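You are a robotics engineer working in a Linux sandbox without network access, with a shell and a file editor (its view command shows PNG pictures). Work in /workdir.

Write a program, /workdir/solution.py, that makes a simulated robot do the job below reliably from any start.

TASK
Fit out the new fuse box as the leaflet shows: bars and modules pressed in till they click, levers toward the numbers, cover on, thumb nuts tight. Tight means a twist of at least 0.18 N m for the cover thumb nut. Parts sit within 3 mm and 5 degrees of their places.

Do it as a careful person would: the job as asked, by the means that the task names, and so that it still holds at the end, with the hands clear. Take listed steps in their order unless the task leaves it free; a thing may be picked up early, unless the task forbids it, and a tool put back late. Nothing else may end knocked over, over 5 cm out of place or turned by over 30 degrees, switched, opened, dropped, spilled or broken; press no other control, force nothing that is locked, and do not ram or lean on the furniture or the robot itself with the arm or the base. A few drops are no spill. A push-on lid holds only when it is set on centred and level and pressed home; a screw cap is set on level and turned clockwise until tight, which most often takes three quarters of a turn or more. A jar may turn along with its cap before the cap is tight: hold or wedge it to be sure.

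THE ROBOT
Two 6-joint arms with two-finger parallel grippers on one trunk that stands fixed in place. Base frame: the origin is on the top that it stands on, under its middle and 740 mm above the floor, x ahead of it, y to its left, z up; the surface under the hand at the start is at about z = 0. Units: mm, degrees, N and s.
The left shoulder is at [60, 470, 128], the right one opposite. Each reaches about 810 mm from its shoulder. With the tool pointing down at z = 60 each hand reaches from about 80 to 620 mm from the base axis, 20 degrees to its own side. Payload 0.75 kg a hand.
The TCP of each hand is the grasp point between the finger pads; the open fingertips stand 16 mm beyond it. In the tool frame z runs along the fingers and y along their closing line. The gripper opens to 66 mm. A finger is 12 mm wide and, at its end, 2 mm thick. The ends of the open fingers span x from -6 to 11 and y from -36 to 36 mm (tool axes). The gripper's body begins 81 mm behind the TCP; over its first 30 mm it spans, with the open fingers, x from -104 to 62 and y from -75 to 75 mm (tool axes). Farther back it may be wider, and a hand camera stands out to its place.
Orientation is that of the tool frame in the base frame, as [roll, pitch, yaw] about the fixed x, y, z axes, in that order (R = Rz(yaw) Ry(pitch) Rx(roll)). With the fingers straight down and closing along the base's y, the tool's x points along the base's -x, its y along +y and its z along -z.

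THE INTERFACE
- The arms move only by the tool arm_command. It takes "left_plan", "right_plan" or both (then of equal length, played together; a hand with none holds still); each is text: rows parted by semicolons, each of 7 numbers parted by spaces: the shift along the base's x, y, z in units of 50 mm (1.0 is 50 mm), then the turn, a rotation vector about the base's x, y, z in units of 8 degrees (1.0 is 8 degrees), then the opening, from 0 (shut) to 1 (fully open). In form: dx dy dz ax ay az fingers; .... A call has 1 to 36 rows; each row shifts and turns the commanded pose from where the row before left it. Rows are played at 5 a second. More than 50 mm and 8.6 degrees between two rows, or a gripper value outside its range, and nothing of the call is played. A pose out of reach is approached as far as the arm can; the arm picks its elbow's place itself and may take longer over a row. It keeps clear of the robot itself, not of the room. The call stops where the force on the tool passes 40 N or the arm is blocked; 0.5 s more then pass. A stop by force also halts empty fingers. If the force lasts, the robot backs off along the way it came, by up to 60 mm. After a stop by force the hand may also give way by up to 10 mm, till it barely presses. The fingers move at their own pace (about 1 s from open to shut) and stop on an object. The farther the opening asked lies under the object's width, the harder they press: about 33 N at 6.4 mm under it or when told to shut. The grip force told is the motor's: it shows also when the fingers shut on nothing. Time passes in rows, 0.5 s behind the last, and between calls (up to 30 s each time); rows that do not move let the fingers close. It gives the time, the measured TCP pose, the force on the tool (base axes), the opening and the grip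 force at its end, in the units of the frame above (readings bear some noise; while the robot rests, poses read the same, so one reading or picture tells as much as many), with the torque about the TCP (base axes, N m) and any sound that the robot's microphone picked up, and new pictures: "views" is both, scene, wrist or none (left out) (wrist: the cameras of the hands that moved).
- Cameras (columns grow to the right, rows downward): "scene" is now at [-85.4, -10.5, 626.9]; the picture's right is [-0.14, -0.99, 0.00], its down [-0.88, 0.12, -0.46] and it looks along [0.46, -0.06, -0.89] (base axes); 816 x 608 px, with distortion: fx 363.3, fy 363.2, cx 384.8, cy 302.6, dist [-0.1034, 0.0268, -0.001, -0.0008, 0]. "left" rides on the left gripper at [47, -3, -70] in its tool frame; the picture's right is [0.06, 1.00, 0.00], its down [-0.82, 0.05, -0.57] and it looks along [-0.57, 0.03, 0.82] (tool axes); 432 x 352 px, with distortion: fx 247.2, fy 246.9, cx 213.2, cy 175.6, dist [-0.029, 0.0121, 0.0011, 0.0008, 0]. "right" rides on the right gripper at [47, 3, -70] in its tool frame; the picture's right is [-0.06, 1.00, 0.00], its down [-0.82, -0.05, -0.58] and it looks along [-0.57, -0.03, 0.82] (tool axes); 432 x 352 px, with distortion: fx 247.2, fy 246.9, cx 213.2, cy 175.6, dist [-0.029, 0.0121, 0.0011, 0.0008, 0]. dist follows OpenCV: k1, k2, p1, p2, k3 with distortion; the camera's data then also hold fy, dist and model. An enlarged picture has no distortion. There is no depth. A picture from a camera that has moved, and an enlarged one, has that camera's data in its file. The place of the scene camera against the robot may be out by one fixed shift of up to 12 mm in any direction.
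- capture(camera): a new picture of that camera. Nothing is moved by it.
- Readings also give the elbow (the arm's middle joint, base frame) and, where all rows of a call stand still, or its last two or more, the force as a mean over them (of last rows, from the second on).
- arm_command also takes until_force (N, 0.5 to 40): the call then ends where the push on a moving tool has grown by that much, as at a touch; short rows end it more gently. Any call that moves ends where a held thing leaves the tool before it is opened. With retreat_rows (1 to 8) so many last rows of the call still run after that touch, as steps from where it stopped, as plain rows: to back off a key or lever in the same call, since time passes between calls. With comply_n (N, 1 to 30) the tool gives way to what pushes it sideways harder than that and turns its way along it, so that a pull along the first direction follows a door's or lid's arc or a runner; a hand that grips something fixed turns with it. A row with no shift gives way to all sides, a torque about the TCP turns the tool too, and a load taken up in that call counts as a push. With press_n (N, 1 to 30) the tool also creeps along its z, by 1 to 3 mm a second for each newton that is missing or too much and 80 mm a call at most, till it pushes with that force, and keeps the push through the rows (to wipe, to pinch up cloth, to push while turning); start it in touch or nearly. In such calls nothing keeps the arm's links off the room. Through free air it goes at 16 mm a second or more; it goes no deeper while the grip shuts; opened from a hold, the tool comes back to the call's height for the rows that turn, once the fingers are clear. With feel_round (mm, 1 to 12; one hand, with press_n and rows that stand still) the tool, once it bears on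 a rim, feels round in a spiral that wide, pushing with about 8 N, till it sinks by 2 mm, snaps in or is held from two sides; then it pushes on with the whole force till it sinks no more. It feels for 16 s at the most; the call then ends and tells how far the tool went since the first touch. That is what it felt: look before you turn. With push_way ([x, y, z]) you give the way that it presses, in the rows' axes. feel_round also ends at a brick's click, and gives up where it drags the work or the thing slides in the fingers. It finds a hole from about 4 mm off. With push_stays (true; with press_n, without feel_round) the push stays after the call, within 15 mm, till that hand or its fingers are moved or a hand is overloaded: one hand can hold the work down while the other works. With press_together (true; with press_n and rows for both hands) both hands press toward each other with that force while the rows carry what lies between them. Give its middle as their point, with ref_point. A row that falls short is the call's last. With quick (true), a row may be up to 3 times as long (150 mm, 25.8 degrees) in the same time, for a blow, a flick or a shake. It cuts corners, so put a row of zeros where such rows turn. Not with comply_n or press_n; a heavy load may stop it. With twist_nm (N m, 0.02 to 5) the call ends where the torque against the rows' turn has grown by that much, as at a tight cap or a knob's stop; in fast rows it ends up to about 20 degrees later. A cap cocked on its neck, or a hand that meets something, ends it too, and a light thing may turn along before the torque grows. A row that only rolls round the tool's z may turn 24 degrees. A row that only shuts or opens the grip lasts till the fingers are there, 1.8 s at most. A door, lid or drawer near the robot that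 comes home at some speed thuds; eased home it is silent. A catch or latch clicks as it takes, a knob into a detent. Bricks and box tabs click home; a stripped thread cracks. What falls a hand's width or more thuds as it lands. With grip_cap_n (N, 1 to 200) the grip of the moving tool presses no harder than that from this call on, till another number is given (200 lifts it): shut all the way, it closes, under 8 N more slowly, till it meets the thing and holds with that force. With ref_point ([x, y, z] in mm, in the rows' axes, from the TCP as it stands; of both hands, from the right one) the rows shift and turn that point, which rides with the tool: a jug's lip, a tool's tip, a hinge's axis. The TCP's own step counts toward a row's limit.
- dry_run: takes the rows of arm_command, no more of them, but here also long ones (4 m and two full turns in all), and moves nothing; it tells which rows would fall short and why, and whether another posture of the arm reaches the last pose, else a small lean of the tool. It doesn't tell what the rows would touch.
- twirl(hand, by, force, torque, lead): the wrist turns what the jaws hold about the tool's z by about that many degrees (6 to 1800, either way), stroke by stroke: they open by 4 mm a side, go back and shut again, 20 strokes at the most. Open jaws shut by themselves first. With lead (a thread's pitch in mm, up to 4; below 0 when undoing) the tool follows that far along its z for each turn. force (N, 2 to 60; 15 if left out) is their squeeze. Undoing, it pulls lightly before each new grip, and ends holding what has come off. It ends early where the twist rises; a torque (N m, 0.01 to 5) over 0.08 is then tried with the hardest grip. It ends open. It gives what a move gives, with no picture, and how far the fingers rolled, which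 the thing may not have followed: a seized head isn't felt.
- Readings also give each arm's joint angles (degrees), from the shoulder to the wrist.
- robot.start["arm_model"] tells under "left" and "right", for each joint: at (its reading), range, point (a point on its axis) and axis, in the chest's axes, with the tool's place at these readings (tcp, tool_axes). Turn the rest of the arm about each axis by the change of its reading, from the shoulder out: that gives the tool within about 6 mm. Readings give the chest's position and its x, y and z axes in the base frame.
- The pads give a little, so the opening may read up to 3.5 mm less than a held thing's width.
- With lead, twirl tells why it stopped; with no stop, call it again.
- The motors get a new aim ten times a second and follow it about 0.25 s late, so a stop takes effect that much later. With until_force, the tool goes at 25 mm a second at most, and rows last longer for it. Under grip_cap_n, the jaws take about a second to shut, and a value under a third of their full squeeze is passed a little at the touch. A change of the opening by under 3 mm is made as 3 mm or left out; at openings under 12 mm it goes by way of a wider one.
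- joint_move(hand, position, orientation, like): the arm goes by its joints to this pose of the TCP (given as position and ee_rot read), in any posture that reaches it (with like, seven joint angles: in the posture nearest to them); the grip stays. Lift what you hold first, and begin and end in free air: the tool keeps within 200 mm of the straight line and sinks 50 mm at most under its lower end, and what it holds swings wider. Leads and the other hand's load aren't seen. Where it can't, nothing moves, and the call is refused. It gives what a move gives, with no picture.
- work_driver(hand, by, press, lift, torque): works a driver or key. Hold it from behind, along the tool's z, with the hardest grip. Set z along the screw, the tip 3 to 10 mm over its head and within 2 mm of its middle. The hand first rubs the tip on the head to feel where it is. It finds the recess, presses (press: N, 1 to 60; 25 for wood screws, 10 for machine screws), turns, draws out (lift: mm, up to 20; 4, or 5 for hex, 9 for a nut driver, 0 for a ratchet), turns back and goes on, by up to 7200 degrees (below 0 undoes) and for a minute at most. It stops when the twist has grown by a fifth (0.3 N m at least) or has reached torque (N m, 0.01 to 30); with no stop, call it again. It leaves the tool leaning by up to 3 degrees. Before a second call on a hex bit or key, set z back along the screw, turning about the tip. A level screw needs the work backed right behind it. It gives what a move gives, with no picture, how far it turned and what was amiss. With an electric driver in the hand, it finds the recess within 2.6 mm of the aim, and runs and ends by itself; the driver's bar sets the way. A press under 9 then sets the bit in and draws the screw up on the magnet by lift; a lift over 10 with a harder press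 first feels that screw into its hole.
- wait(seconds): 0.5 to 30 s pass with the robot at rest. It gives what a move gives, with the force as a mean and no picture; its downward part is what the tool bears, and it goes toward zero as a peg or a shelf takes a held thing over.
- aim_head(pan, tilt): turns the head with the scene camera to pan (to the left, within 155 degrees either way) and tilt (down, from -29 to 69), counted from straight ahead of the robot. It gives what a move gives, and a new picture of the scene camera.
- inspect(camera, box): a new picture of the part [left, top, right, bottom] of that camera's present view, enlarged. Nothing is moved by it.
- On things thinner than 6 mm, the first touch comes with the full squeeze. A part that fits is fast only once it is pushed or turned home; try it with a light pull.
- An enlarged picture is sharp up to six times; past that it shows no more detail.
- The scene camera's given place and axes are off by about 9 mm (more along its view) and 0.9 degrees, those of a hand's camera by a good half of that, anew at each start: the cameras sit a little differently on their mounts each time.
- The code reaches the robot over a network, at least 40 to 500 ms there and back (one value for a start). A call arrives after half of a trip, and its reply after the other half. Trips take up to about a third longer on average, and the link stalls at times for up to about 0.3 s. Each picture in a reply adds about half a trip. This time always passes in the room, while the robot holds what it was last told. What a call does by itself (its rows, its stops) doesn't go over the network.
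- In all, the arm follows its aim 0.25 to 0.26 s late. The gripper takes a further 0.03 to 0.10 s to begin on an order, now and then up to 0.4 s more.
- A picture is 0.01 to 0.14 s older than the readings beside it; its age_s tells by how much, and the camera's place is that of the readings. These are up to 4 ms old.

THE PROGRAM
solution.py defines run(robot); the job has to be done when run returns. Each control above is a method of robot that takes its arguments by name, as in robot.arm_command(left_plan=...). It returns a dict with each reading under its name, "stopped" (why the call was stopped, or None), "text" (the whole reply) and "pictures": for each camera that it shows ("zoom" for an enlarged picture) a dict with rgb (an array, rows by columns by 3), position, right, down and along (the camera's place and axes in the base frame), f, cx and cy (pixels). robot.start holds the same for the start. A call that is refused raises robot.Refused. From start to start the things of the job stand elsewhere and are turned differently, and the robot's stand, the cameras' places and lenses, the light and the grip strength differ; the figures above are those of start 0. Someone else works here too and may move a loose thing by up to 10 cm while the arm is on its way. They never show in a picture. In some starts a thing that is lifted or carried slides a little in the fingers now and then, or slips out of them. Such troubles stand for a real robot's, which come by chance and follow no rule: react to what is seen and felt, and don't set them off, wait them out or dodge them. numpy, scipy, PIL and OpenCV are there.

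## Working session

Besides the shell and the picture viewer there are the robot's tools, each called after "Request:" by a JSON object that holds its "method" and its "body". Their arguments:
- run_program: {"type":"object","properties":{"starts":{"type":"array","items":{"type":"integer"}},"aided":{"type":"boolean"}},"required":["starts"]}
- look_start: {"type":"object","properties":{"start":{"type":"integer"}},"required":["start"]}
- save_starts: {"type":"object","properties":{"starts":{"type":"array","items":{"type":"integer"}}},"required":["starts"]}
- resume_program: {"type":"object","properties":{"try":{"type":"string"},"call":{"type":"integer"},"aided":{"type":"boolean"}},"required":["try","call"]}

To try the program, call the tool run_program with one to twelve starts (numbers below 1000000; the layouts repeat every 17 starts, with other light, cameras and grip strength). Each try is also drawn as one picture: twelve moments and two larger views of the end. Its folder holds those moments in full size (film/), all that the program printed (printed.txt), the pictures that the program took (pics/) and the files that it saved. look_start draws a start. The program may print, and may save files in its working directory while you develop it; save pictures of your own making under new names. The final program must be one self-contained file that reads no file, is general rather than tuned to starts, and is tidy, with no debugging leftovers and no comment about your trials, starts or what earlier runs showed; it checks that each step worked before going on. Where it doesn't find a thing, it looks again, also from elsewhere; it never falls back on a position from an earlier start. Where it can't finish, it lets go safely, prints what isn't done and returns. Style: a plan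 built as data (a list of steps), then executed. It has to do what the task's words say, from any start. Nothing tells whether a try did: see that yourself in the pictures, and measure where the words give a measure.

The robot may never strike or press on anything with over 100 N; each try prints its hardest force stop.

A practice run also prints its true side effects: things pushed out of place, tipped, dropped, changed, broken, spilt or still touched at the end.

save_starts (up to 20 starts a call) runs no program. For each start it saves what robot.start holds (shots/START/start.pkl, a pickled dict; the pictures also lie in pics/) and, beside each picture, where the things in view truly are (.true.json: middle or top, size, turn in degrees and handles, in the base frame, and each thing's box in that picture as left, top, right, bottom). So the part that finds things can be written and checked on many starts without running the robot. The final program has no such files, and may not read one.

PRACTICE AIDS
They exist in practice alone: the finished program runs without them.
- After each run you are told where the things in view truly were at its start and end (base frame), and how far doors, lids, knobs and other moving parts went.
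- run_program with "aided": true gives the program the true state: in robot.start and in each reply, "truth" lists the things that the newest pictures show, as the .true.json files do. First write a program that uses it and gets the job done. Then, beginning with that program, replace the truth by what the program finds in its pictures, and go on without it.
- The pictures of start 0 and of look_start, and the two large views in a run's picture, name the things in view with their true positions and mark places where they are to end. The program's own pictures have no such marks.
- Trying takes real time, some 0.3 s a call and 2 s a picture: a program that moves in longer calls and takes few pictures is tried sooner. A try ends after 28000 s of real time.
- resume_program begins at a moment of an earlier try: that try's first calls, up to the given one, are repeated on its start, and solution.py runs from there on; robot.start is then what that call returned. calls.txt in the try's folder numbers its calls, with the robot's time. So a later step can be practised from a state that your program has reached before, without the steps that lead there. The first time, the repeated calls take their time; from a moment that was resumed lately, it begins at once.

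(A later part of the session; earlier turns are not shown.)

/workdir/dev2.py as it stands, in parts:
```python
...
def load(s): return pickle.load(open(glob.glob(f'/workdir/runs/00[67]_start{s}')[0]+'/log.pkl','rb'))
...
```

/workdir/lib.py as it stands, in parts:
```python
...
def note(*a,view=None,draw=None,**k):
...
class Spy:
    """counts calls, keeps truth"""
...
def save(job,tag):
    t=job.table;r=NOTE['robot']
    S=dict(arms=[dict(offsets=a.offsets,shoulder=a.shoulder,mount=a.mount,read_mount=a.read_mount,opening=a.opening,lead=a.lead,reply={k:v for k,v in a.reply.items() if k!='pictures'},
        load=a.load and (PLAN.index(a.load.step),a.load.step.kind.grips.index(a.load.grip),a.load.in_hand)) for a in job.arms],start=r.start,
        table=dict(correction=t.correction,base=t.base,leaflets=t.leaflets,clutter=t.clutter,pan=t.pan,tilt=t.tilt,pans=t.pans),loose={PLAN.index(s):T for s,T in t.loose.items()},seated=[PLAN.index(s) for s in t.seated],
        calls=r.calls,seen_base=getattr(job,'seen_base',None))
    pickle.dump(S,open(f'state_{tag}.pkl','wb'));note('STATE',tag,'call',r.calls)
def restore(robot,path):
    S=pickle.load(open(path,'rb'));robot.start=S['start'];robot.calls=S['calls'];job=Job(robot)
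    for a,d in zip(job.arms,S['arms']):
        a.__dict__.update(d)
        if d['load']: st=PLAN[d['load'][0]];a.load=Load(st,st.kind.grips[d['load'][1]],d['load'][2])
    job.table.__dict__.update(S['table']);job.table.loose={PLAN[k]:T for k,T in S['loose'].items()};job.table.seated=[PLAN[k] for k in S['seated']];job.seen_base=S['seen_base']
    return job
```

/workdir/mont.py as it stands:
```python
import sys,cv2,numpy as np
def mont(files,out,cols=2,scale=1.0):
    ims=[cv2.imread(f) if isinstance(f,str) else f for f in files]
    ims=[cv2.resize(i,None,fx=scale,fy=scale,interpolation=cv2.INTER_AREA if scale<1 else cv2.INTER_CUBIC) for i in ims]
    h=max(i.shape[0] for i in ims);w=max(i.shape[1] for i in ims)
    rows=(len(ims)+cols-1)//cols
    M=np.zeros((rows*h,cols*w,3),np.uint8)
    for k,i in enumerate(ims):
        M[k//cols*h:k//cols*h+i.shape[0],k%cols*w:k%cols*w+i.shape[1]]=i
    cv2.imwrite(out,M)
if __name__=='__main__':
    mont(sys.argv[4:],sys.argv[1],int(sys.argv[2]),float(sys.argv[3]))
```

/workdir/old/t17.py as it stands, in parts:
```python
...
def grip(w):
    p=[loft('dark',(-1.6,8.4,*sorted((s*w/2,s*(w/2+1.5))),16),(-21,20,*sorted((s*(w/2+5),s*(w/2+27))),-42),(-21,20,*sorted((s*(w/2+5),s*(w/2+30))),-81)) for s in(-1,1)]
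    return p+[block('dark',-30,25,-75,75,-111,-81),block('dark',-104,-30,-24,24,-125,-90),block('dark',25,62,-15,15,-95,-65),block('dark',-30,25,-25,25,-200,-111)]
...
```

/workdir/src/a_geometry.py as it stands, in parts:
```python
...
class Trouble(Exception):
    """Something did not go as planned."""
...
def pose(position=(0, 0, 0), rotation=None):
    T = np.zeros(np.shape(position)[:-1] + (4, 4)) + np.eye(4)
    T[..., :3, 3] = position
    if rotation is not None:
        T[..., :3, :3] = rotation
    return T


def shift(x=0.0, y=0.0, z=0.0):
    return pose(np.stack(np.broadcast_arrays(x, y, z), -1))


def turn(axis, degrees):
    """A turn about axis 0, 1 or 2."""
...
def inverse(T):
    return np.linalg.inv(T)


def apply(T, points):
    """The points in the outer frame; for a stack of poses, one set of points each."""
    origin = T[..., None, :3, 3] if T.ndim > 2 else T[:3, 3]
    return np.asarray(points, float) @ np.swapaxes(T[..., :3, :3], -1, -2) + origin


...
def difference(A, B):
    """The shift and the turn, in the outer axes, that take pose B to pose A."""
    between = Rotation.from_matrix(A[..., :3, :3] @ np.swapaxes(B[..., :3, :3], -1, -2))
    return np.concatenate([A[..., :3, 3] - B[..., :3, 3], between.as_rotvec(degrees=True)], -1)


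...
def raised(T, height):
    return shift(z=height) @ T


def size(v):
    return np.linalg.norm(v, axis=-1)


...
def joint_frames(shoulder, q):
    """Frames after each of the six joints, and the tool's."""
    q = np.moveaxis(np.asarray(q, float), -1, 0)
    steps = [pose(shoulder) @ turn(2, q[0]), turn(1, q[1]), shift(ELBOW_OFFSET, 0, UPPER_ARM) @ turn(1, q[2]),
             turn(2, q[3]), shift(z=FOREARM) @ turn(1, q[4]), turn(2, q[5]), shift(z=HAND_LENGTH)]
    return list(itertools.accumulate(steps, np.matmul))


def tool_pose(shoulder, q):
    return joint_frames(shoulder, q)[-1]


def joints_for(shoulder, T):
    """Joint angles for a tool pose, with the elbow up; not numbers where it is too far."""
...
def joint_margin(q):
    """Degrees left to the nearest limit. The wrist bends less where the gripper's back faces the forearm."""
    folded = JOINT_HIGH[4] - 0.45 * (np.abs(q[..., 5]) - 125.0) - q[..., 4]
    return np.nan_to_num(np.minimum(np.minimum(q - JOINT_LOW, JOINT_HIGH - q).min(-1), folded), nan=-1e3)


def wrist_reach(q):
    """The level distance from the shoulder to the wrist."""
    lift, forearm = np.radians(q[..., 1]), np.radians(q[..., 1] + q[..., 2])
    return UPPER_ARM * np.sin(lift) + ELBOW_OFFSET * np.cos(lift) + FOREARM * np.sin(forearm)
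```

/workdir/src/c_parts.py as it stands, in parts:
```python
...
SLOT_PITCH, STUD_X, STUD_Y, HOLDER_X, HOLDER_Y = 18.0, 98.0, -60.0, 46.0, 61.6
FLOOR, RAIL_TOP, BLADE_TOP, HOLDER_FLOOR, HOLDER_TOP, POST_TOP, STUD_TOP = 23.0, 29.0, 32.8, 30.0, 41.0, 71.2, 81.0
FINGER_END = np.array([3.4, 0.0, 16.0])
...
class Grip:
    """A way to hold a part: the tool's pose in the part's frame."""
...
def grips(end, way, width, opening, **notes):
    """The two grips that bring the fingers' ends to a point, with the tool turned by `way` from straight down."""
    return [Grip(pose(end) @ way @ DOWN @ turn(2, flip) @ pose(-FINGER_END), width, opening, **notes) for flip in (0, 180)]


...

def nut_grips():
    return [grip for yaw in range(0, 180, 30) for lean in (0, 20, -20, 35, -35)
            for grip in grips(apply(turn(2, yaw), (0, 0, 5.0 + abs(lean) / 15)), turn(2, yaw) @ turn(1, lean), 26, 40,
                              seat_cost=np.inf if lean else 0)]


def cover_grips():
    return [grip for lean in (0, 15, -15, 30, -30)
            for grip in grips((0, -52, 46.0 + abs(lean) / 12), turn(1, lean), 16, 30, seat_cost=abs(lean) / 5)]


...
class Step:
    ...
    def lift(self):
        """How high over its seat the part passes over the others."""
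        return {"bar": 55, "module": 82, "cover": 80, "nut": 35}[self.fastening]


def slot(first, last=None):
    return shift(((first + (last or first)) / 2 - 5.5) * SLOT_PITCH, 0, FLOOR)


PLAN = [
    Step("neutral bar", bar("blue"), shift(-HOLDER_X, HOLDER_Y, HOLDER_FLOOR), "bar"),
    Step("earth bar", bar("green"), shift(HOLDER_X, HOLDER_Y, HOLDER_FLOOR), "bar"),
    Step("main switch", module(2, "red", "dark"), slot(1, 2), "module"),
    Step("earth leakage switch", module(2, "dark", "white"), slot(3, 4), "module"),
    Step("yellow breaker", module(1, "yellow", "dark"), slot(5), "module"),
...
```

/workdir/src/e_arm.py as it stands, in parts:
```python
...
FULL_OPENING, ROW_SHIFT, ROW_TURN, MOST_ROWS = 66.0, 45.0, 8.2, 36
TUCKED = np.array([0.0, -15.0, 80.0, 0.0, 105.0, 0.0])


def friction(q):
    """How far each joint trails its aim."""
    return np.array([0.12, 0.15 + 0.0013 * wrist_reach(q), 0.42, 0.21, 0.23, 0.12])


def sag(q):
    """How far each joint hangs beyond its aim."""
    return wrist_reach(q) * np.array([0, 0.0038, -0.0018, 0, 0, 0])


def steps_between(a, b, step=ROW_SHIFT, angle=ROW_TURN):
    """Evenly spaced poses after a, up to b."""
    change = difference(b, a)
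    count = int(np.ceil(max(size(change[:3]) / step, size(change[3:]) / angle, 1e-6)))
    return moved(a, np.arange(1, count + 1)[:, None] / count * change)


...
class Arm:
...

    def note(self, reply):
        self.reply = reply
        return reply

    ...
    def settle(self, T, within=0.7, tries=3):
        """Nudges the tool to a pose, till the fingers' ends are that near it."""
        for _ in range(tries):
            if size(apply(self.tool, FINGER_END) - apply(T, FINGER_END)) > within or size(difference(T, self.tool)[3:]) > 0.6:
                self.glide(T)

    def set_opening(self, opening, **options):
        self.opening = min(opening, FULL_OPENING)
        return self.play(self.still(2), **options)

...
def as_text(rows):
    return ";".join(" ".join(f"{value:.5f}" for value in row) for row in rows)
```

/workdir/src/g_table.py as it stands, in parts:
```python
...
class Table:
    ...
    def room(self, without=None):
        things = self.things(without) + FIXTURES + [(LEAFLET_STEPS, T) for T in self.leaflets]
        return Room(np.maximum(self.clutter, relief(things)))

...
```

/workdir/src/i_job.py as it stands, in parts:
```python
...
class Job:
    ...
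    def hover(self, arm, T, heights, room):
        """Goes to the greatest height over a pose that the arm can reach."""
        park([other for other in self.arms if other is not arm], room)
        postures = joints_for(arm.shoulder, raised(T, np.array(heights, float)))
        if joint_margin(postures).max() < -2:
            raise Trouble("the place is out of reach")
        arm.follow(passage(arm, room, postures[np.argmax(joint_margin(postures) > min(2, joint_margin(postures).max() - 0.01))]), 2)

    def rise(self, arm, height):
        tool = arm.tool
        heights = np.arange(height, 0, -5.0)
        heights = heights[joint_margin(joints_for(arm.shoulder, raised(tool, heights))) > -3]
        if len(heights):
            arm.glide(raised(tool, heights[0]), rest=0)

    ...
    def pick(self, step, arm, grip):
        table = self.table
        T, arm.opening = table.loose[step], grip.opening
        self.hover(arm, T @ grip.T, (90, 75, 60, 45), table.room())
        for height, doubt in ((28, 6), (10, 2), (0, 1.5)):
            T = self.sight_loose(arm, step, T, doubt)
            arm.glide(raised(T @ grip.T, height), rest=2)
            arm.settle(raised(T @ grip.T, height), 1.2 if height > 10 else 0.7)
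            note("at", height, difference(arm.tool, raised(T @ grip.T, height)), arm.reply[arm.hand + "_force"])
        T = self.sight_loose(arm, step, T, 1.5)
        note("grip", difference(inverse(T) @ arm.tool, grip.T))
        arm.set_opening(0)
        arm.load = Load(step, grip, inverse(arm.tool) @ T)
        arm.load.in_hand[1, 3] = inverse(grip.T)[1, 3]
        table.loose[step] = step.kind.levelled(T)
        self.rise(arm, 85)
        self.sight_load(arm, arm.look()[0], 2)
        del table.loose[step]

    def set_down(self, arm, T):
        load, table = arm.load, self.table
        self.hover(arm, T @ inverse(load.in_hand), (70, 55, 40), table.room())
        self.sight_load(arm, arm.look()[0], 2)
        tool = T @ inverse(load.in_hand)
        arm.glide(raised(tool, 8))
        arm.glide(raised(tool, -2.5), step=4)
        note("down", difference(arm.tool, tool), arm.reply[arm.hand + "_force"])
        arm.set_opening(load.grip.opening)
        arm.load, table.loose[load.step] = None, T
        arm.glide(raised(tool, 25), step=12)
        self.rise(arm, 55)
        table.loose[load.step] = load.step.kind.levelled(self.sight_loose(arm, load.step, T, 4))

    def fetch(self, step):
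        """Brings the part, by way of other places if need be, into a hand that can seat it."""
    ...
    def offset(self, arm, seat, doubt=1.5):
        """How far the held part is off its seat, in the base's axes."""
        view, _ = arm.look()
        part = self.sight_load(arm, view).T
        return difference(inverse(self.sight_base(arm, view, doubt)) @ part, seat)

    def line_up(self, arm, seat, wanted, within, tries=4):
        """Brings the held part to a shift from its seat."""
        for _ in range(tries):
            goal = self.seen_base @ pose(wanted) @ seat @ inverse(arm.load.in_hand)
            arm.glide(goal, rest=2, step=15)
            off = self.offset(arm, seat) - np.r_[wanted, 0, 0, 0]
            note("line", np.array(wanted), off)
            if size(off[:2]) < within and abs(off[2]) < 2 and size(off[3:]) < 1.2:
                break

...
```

```bash
cd /workdir
python - <<'EOF'
import re
p='/workdir/src/e_arm.py';s=open(p).read()
a=s.index('def friction(q):');b=s.index('def steps_between')
s=s[:a]+'''def friction(q):
    """How far each joint trails its aim."""
    return np.array([0.11, 0.0016 * wrist_reach(q), 0.39, 0.17, 0.19, 0.15])


def sag(q):
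    """How far each joint hangs beyond its aim."""
    return np.array([0, 0.0023 * wrist_reach(q), 0.5 * np.sin(np.radians(q[1] + q[2])), 0, 0, 0])


'''+s[b:]
s=s.replace('''TUCKED = np.array([0.0, -15.0, 80.0, 0.0, 105.0, 0.0])
''','''TUCKED = np.array([0.0, -15.0, 80.0, 0.0, 105.0, 0.0])
STIFFNESS = np.array([3.0, 6.0, 5.0, 2.0, 2.0, 1.0])  # N m per degree
RUN_UP = np.array([0.12, 0.3, 0.4, 0.25, 0.3, 0.25])
''')
a=s.index('    def note(self, reply):');b=s.index('    def set_opening')
s=s[:a]+'''    def take(self, reply):
        """Keeps the readings. After a stop the aim is the measured pose."""
        self.reply = reply
        if reply["stopped"]:
            self.lead = sag(self.joints)
        return reply

    def aim(self, q, lead):
        return tool_pose(SHOULDERS[self.hand], q - self.offsets + lead - sag(q))

    def rows(self, aims):
        """Rows from the present aim through others."""
        corners = [self.aim(self.joints, self.lead), *aims]
        poses = np.vstack([corners[:1]] + [steps_between(a, b) for a, b in zip(corners, corners[1:])])
        return self.still(len(poses) - 1) + np.c_[difference(poses[1:], poses[:-1]) / (50, 50, 50, 8, 8, 8), np.zeros(len(poses) - 1)]

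    def still(self, count):
        return np.tile([0, 0, 0, 0, 0, 0, self.opening / FULL_OPENING], (count, 1))

    def play(self, rows, **options):
        for first in range(0, len(rows), MOST_ROWS):
            plan = {self.hand + "_plan": as_text(rows[first:first + MOST_ROWS])}
            if self.take(self.robot.arm_command(**plan, **options))["stopped"]:
                break
        return self.reply

    def follow(self, path, rest=1, touching=False):
        """Goes through a list of joint angles. Each joint's aim leads it by as much as friction holds it back."""
        if joint_margin(path).min() < -8:
            raise Trouble("the place is out of reach")
        last, lead, aims = self.joints, self.lead, []
        for q in path:
            moving = np.abs(q - last) > 0.06
            lead, last = np.where(moving, np.sign(q - last) * friction(q), lead), np.where(moving, q, last)
            aims.append(self.aim(last, lead))
        if not self.play(np.vstack([self.rows(aims), self.still(rest)]))["stopped"]:
            self.lead = lead + (last - self.joints) * touching
        elif not touching:
            raise Trouble(f"the {self.hand} arm was stopped ({self.reply['stopped']})")
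        return self.reply

    def glide(self, *poses, step=25.0, **options):
        """Goes in straight lines through the poses."""
        corners = [self.tool, *poses]
        line = np.vstack([steps_between(a, b, step, 6.0) for a, b in zip(corners, corners[1:])])
        return self.follow(joints_for(self.shoulder, line), **options)

    def nudge(self, T):
        """Makes a small move. Each joint takes a run-up, so that it ends as it does on the way down."""
        q, lower = joints_for(self.shoulder, raised(T, np.array([0.0, -15.0])))
        ways = np.sign(np.where(np.abs(lower - q) > 0.06, lower - q, self.lead + 1e-6))
        self.follow(np.array([q - ways * RUN_UP, q - ways * RUN_UP, q]), 2)

    def reach(self, T, within=1.0):
        """Goes straight to a pose nearby, till the fingers' ends are that near it."""
        for _ in range(3):
            off = apply(self.tool, FINGER_END) - apply(T, FINGER_END)
            if size(off * (1, 1, 0.6)) < within and size(difference(T, self.tool)[3:]) < 0.8:
                break
            self.glide(T, rest=2, step=15) if size(off) > 7 else self.nudge(T)

    def press(self, point, force):
        """Bears straight down at a point for a moment and eases off again; tells whether something clicked."""
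        q = self.joints
        frames = joint_frames(self.shoulder, q)
        torques = [T[:3, axis] @ np.cross(point - T[:3, 3], (0, 0, -force)) / 1000 for T, axis in zip(frames, (2, 1, 1, 2, 1, 2))]
        full = np.sign(torques) * friction(q) * (0, 1, 1, 0, 0, 0) + torques / STIFFNESS
        leads = [self.lead + share * (full - self.lead) for share in (0.25, 0.5, 0.75, 1, 1, 1, 1)] + [full / 2, 0 * full, 0 * full]
        if not self.play(self.rows([self.aim(q, lead) for lead in leads]))["stopped"]:
            self.lead = q - self.joints
        return self.clicked

    @property
    def clicked(self):
        return any(line.startswith("heard") and ("snap" in line or "click" in line) for line in self.reply["text"].splitlines())

'''+s[b:]
open(p,'w').write(s)
p='/workdir/src/c_parts.py';s=open(p).read()
s=s.replace('''for grip in grips(apply(turn(2, yaw), (0, 0, 5.0 + abs(lean) / 15)), turn(2, yaw) @ turn(1, lean), 26, 40,
                              seat_cost=np.inf if lean else 0)]''','''XX''')
a=s.index('def nut_grips');b=s.index('def cover_grips')
s=s[:a]+'''def nut_grips():
    """With the nut's axis through the tool's; from above to screw it on, slanting to fetch it from afar."""
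    return [Grip(shift(z=5.0 + abs(lean) / 12) @ turn(2, yaw) @ turn(1, lean) @ DOWN @ shift(z=-FINGER_END[2]), 26, 40,
                 seat_cost=np.inf if lean else 0) for yaw in range(0, 360, 30) for lean in (0, 20, -20, 35, -35)]


'''+s[b:]
s=s.replace('FLOOR, RAIL_TOP, BLADE_TOP, HOLDER_FLOOR, HOLDER_TOP, POST_TOP, STUD_TOP = 23.0,','FLOOR, RAIL_TOP, BLADE_TOP, HOLDER_FLOOR, HOLDER_TOP, POST_TOP, STUD_TOP = 23.3,')
open(p,'w').write(s)
p='/workdir/src/i_job.py';s=open(p).read()
s=s.replace('''            arm.glide(raised(T @ grip.T, height), rest=2)
            arm.settle(raised(T @ grip.T, height), 1.2 if height > 10 else 0.7)
''','''            arm.reach(raised(T @ grip.T, height), 2.5 if height > 10 else 1.2)
''')
s=s.replace('''        arm.glide(raised(tool, 8))
        arm.glide(raised(tool, -2.5), step=4)
''','''        arm.reach(raised(tool, 10), 2.5)
        arm.glide(raised(tool, -3), step=4, touching=True)
''')
a=s.index('    def line_up(');
s=s[:a]+'''    def line_up(self, arm, seat, wanted, within):
        """Brings the held part to a shift from its seat."""
        for _ in range(4):
            goal = self.seen_base @ pose(wanted) @ seat @ inverse(arm.load.in_hand)
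            arm.glide(goal, rest=2, step=15) if size(difference(goal, arm.tool)[:3]) > 7 else arm.nudge(goal)
            off = self.offset(arm, seat) - np.r_[wanted, 0, 0, 0]
            note("line", np.array(wanted), off)
            if size(off[:2]) < within and abs(off[2]) < 3 and size(off[3:]) < 1.2:
                break

    def approach(self, leg):
        """Brings the held part over its seat. A module comes down well beside its neighbour."""
        arm, table = leg.arm, self.table
        step, seat = arm.load.step, inverse(table.base) @ leg.to
        self.seen_base = table.base
        aside = 5.0 * (step.fastening == "module" and any(done.fastening == "module" for done in table.seated))
        self.hover(arm, table.base @ shift(aside) @ seat @ inverse(arm.load.in_hand), step.lift + np.array([12, 6, 0]), table.room())
        off = self.offset(arm, seat, 4)
        note("hover", off)
        self.line_up(arm, seat, (aside, 0, step.lift), 2.0)
        self.line_up(arm, seat, (aside, 0, step.clear + 12), 2.5)
        return seat

    def lower(self, arm, seat, clear):
        """Lines the part up and lets it down; gives its offset from the seat."""
        self.line_up(arm, seat, (0, 0, clear), 0.9)
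        arm.glide(raised(arm.tool, -clear - 1.5), step=5, rest=2, touching=True)
        off = self.offset(arm, seat)
        note("lowered", off, arm.reply[arm.hand + "_force"], arm.clicked)
        return off
'''
open(p,'w').write(s)
p='/workdir/src/c_parts.py';s=open(p).read()
s=s.replace('''"nut": 35}[self.fastening]
''','''"nut": 35}[self.fastening]

    @property
    def clear(self):
        """How high over its seat it is lined up."""
        return {"bar": 19, "module": 18, "cover": 34, "nut": 17}[self.fastening]
''')
open(p,'w').write(s)
EOF
cat > solution.py <<'EOF'
import sys; sys.path.insert(0,'/workdir')
from lib import *
def run(robot):
    robot=Spy(robot);job=restore(robot,'/workdir/runs/014_start48/state_prep.pkl')
    for st in PLAN[4:7]:
        leg=job.fetch(st);arm=leg.arm;seat=job.approach(leg);off=job.lower(arm,seat,st.clear)
        for F in (8,14,20,26,32):
            c=arm.press(apply(job.seen_base,seat[:3,3]),F);note('>> press',F,c,job.offset(arm,seat),arm.reply['right_force'],arm.reply['stopped'])
            if c: break
        arm.set_opening(leg.grip.opening);arm.load=None;job.table.seated.append(st);job.rise(arm,40)
    st=PLAN[0];save(job,'three')
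    leg=job.fetch(st);save(job,'bar');arm=leg.arm;seat=job.approach(leg);off=job.lower(arm,seat,st.clear)
    for F in (8,14,20,26,32):
        c=arm.press(apply(job.seen_base,seat[:3,3]),F);note('>> press',F,c,job.offset(arm,seat),arm.reply[arm.hand+'_force'],arm.reply['stopped'])
        if c: break
EOF
```

```text
(no output)
```

Request:
{"method": "resume_program", "body": {"try": "014_start48", "call": 111}}

```text
start 48: the program crashed; ended at 342 s after 140 calls; force stops 0; side effects: none; picture: runs/022_start48/film.png
truly, at the start (base frame, mm): fuse box base middle [263.0, -30.0, 42.0], turned -88.0 degrees; fuse box cover middle [225.0, 258.0, 31.0], turned -84.0 degrees; neutral terminal bar middle [399.0, 320.0, 7.0], turned 138.0 degrees; earth terminal bar middle [405.0, 167.0, 7.0], turned 98.0 degrees; main switch middle [515.0, -284.0, 18.0], turned 0.0 degrees; earth leakage switch middle [399.0, -468.0, 18.0], turned 1.0 degrees; circuit breaker middle [164.0, -336.0, 37.0], turned -74.0 degrees; circuit breaker middle [214.0, -209.0, 37.0], turned -69.0 degrees; circuit breaker middle [244.0, -435.0, 37.0], turned -68.0 degrees; circuit breaker middle [289.0, -325.0, 37.0], turned -108.0 degrees; circuit breaker middle [266.0, -375.0, 37.0], turned -90.0 degrees; blank module middle [422.0, -308.0, 9.0], turned -175.0 degrees; cover thumb nut middle [439.0, 4.0, 9.0], turned 30.0 degrees; cover thumb nut middle [365.0, 246.0, 9.0], turned 90.0 degrees; fuse box leaflet middle [589.0, -5.0, 133.0], turned -90.0 degrees; stripped gear middle [220.0, -560.0, 10.0], turned -90.0 degrees
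truly, at the end (base frame, mm): fuse box base middle [262.0, -32.0, 42.0], turned -88.0 degrees; fuse box cover middle [225.0, 258.0, 31.0], turned -84.0 degrees; neutral terminal bar middle [439.0, 357.0, 7.0], turned 15.0 degrees; earth terminal bar middle [405.0, 167.0, 7.0], turned 98.0 degrees; main switch middle [515.0, -284.0, 18.0], turned 0.0 degrees; earth leakage switch middle [399.0, -468.0, 18.0], turned 1.0 degrees; circuit breaker middle [261.0, -9.0, 61.0], turned -88.0 degrees; circuit breaker middle [261.0, -34.0, 60.0], turned -87.0 degrees; circuit breaker middle [261.0, -55.0, 61.0], turned -87.0 degrees; circuit breaker middle [289.0, -325.0, 37.0], turned -108.0 degrees; circuit breaker middle [266.0, -375.0, 37.0], turned -90.0 degrees; blank module middle [422.0, -308.0, 9.0], turned -175.0 degrees; cover thumb nut middle [439.0, 4.0, 9.0], turned 30.0 degrees; cover thumb nut middle [365.0, 246.0, 9.0], turned 90.0 degrees; line cleat middle [370.0, 425.0, 13.0], turned -84.0 degrees; wing nut middle [440.0, 495.0, 11.0], turned -86.0 degrees
Traceback (most recent call last):
  File "solution.py", line 12, in run
    leg=job.fetch(st);save(job,'bar');arm=leg.arm;seat=job.approach(leg);off=job.lower(arm,seat,st.clear)
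  File "/workdir/src/i_job.py", line 156, in fetch
    self.pick(step, leg.arm, leg.grip)
    ~~~~~~~~~^^^^^^^^^^^^^^^^^^^^^^^^^
  File "/workdir/src/i_job.py", line 123, in pick
    T = self.sight_loose(arm, step, T, doubt)
  File "/workdir/src/i_job.py", line 101, in sight_loose
    raise Trouble("it is not where it was seen")
lib.Trouble: it is not where it was seen
```

```bash
cd /workdir/runs/022_start48; cat printed.txt | tail; grep -vE ' (load|base) ' log.txt | cut -c1-200
```

```text
  File "solution.py", line 12, in run
    leg=job.fetch(st);save(job,'bar');arm=leg.arm;seat=job.approach(leg);off=job.lower(arm,seat,st.clear)
  File "/workdir/src/i_job.py", line 156, in fetch
    self.pick(step, leg.arm, leg.grip)
    ~~~~~~~~~^^^^^^^^^^^^^^^^^^^^^^^^^
  File "/workdir/src/i_job.py", line 123, in pick
    T = self.sight_loose(arm, step, T, doubt)
  File "/workdir/src/i_job.py", line 101, in sight_loose
    raise Trouble("it is not where it was seen")
lib.Trouble: it is not where it was seen
1 c111 t161 leg yellow breaker right 1 13.93 True [262.5 -22.7  23.3] [0. 0. 1.]
2 c113 t169 loose yellow breaker 0.51 0.78 [-0.3 -0.  -0.9 -0.  -0.1  0.4]
3 c114 t171 at 28 [-0.7 -0.2 -0.2 -0.  -0.1 -0.2] [-0.3, 1.2, 2.0]
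4 c115 t171 loose yellow breaker 0.51 0.74 [-0.5  0.1 -0.3  0.3  0.4 -0.1]
5 c116 t173 at 10 [-0.4  0.8  0.3  0.1 -0.2 -0.2] [0.1, -0.3, 1.8]
6 c117 t173 loose yellow breaker 0.49 0.77 [-0.   0.2 -0.2  0.   0.  -0.1]
7 c118 t174 at 0 [ 0.  -0.2  0.3 -0.2  0.3 -0. ] [-0.3, -0.1, 1.0]
8 c119 t174 loose yellow breaker 0.45 0.69 [ 0.2 -0.1  0.3 -0.1 -0.   0.1]
9 c119 t174 grip [ 0.3 -0.2 -0.  -0.4  0.  -0.1]
13 c124 t181 hover [ 2.3 -3.  98.7  0.2 -0.4 -0.1]
16 c126 t183 line [ 0.  0. 82.] [ 0.8 -0.7  1.   0.1  0.6 -0.4]
19 c128 t185 line [ 0.  0. 30.] [ 0.6  4.2 -3.9  0.8 -1.2  0. ]
22 c130 t187 line [ 0.  0. 30.] [ 0.1 -1.4 -2.9  0.3 -0.1  0.2]
25 c132 t188 line [ 0  0 18] [ 3.4 -1.9 -2.2 -0.2 -0.4  0.3]
28 c134 t190 line [ 0  0 18] [-0.7  0.2  2.2  0.2  0.2 -0.3]
31 c136 t192 lowered [-0.5 -0.   5.7  0.1  0.5 -0.5] [-0.8, -0.7, 7.5] False
34 c138 t195 >> press 8 False [-0.  -0.3  4.4  0.   0.4 -0.5] [1.7, 2.6, -6.8] None
37 c140 t198 >> press 14 True [ 0.8 -0.1  1.6  0.2  0.4 -0.3] [-0.4, -1.7, -9.5] None
38 c142 t200 leg blue breaker right 0 13.05 True [263.  -40.7  23.3] [0. 0. 1.]
39 c144 t207 loose blue breaker 0.47 0.76 [ 0.7 -0.4 -0.3 -0.2 -0.3  0.4]
40 c145 t209 at 28 [-0.5 -1.6 -0.   0.2  0.2 -0.1] [0.4, 0.2, 1.7]
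41 c146 t209 loose blue breaker 0.48 0.82 [-0.2  0.4 -0.3  0.2  0.1  0. ]
42 c147 t210 at 10 [ 0.1  0.6 -0.7  0.   0.1 -0.2] [0.4, 0.4, 0.8]
43 c148 t210 loose blue breaker 0.45 0.83 [-0.4  0.1 -0.3  0.2  0.2 -0. ]
44 c149 t212 at 0 [-0.2  0.3  0.9 -0.3 -0.2 -0.1] [0.3, 0.1, 1.7]
45 c150 t212 loose blue breaker 0.43 0.83 [ 0.   0.1  0.5 -0.1  0.   0.1]
46 c150 t212 grip [-0.2 -0.2  0.5  0.1 -0.2 -0.2]
50 c155 t218 hover [ 0.4  0.9 96.   0.8 -1.6 -0.2]
53 c157 t219 line [ 5.  0. 82.] [-0.2  1.7  0.1  0.  -0.4 -0.2]
56 c159 t222 line [ 5.  0. 30.] [ 0.6  1.3  0.9 -0.2  1.   0.1]
59 c161 t223 line [ 0  0 18] [ 1.2  0.6  0.  -0.1 -0.7  0.2]
62 c163 t225 line [ 0  0 18] [-9.6  1.6 -0.  -0.  11.8  1.1]
65 c165 t227 line [ 0  0 18] [-1.1  0.5  1.8  0.1  1.3  0.8]
68 c167 t229 line [ 0  0 18] [ 9.7 -0.1 -2.2  0.1 -8.2 -1.4]
71 c169 t231 lowered [ 5.5 -0.2  8.   1.1 -8.3 -1.2] [-0.5, 2.8, 15.3] False
74 c171 t234 >> press 8 False [ 5.9 -0.9  8.9  1.  -8.  -0. ] [-0.8, -3.0, -2.7] None
77 c173 t236 >> press 14 False [ 4.4 -1.2  9.8  1.8 -6.5  0.2] [0.8, 0.9, -1.2] None
80 c175 t239 >> press 20 False [ 4.3 -0.5  8.7  1.8 -6.1  0.7] [0.8, 0.5, -1.7] None
83 c177 t242 >> press 26 False [ 11.4  -0.5   9.2   2.1 -10.6  -0.1] [0.1, 0.4, -1.4] None
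86 c179 t245 >> press 32 False [ 13.8  -1.9   8.6   3.5 -14.1   0.2] [-1.0, -1.8, -2.3] None
87 c181 t248 leg orange breaker right 0 13.54 True [263.5 -58.7  23.3] [0. 0. 1.]
88 c183 t252 loose orange breaker 0.50 0.81 [-0.1 -0.6 -1.4 -0.6 -0.4  0.4]
89 c184 t254 at 28 [ 1.8 -0.5 -0.4 -0.   0.1  0.4] [0.7, -0.7, 1.9]
90 c185 t254 loose orange breaker 0.49 0.85 [-0.4  0.6 -0.5  0.4  0.1  0.1]
91 c186 t256 at 10 [-0.1 -0.   0.  -0.   0.1  0.1] [0.1, 0.2, 0.9]
92 c187 t256 loose orange breaker 0.48 0.81 [-0.2 -0.1 -0.   0.1  0.2 -0. ]
93 c188 t257 at 0 [-0.7  0.1  0.9  0.2 -0.  -0.4] [0.5, 1.1, 1.2]
94 c189 t257 loose orange breaker 0.47 0.87 [-0.1  0.2  0.2 -0.1  0.   0. ]
95 c189 t257 grip [ 0.1 -0.6  0.7  0.2  0.3 -0.5]
99 c194 t264 hover [12.  -1.4 83.1  2.3  0.1 -0.2]
102 c196 t266 line [ 5.  0. 82.] [ 2.6  2.6 -0.6  0.8 -0.1 -0.3]
105 c198 t268 line [ 5.  0. 82.] [ 0.1  0.4  0.4  1.  -0.4  0.2]
108 c200 t270 line [ 5.  0. 30.] [-6.8  4.6 10.   0.9  3.6  0.8]
111 c202 t271 line [ 5.  0. 30.] [-6.5  3.9  0.1  0.5  8.6 -1.5]
114 c204 t273 line [ 5.  0. 30.] [-0.1 -3.4 -8.5 -0.5  0.6  0.4]
117 c206 t274 line [ 5.  0. 30.] [-1.   2.6  0.9  0.9  0.5  0.4]
120 c208 t276 line [ 0  0 18] [-1.4  1.7  2.8  0.5  0.4 -0.7]
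123 c210 t278 line [ 0  0 18] [-1.4  1.3  1.4  0.1  0.9 -0.2]
126 c212 t280 line [ 0  0 18] [ 1.7  2.8 -2.2  1.2  0.1  0.6]
129 c214 t282 line [ 0  0 18] [-0.1  0.8  1.2  0.2 -0.2 -0.2]
132 c216 t284 lowered [13.   6.1 -1.1 -0.9 -8.2 -0.7] [-0.9, -6.1, 6.6] False
135 c218 t286 >> press 8 False [ 12.9   5.8  -0.2  -1.6 -11.4   0.3] [1.0, -1.7, -0.9] None
138 c220 t289 >> press 14 False [ 13.7   5.7  -0.2  -1.7 -12.6   0.9] [-1.0, -3.3, 1.0] None
141 c222 t292 >> press 20 False [ 18.    2.1   2.3   0.  -16.1   2.3] [0.3, 0.6, -1.3] None
144 c224 t295 >> press 26 False [ 20.    2.1   2.7   0.6 -17.9   3.9] [2.7, 1.9, 0.3] None
147 c226 t298 >> press 32 False [ 18.9   1.7   2.6   0.2 -18.5   2.9] [0.6, -2.0, -0.8] None
148 c228 t300 STATE three call 228
149 c228 t300 leg neutral bar left 15 40.61 False [438.1 365.5   7. ] [0. 1. 0.]
150 c231 t310 loose neutral bar 0.66 0.75 [ 1.8  0.5 -0.3 -0.1  0.2 -0.1]
151 c232 t312 at 28 [-2.   0.3  0.2  0.   0.2  0.1] [0.7, -0.8, 1.0]
152 c233 t312 loose neutral bar 0.73 0.82 [-0.4 -0.2  0.7 -0.3  0.5 -0. ]
153 c234 t313 at 10 [-0.6 -0.3  0.1  0.2  0.1  0. ] [-0.3, 0.0, 0.4]
154 c235 t313 loose neutral bar 0.72 0.85 [ 0.1  0.1  0.2 -0.3  0.4  0.1]
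155 c236 t315 at 0 [-0.3  0.1  1.2 -0.3  0.  -0.1] [0.3, -0.3, 2.2]
156 c237 t315 loose neutral bar 0.66 0.83 [-0.1  0.   0.2  0.2  0.  -0. ]
157 c237 t315 grip [ 0.2  1.  -0.   0.4 -0.1 -0.3]
160 c244 t326 down [ 0.3 -0.4  1.  -0.2 -0.5 -0.2] [-2.5, -0.7, 9.0]
161 c248 t331 loose neutral bar 0.57 0.75 [ 1.1 -0.2  1.1  0.1 -0.1 -0.3]
162 c248 t331 leg neutral bar left 34 28.41 False [ 67.9 198.9   0. ] [0. 0. 1.]
163 c251 t342 loose neutral bar 0.66 0.00 [-0.   0.3 -0.2 -0.2 -0.1  1.9]
```

```bash
cd /workdir; ls; wc -l src/*.py lib.py solution.py
```

```text
__pycache__
basefit.pkl
cal.pkl
calib.pkl
dev0.py
dev1.py
dev2.py
dev3.py
f1.py
f2.py
f3.py
f4.py
lib.py
modfit.pkl
mods.pkl
mont.py
old
pics
runs
shots
solution.py
src
start0
surv34.pkl
surv38.pkl
surv40.pkl
surv42.pkl
surv44.pkl
surv47.pkl
surv48.pkl
surv50.pkl
u1.py
u2.py
u2b.py
v1.py
v2.py
v3.py
v4.py
v5.py
v6.py
view
wristfit.pkl
zfit.pkl
  153 src/a_geometry.py
  156 src/b_shapes.py
  206 src/c_parts.py
  351 src/d_vision.py
  157 src/e_arm.py
  161 src/f_planning.py
  168 src/g_table.py
   87 src/h_calibration.py
  210 src/i_job.py
   84 lib.py
   15 solution.py
 1748 total
```

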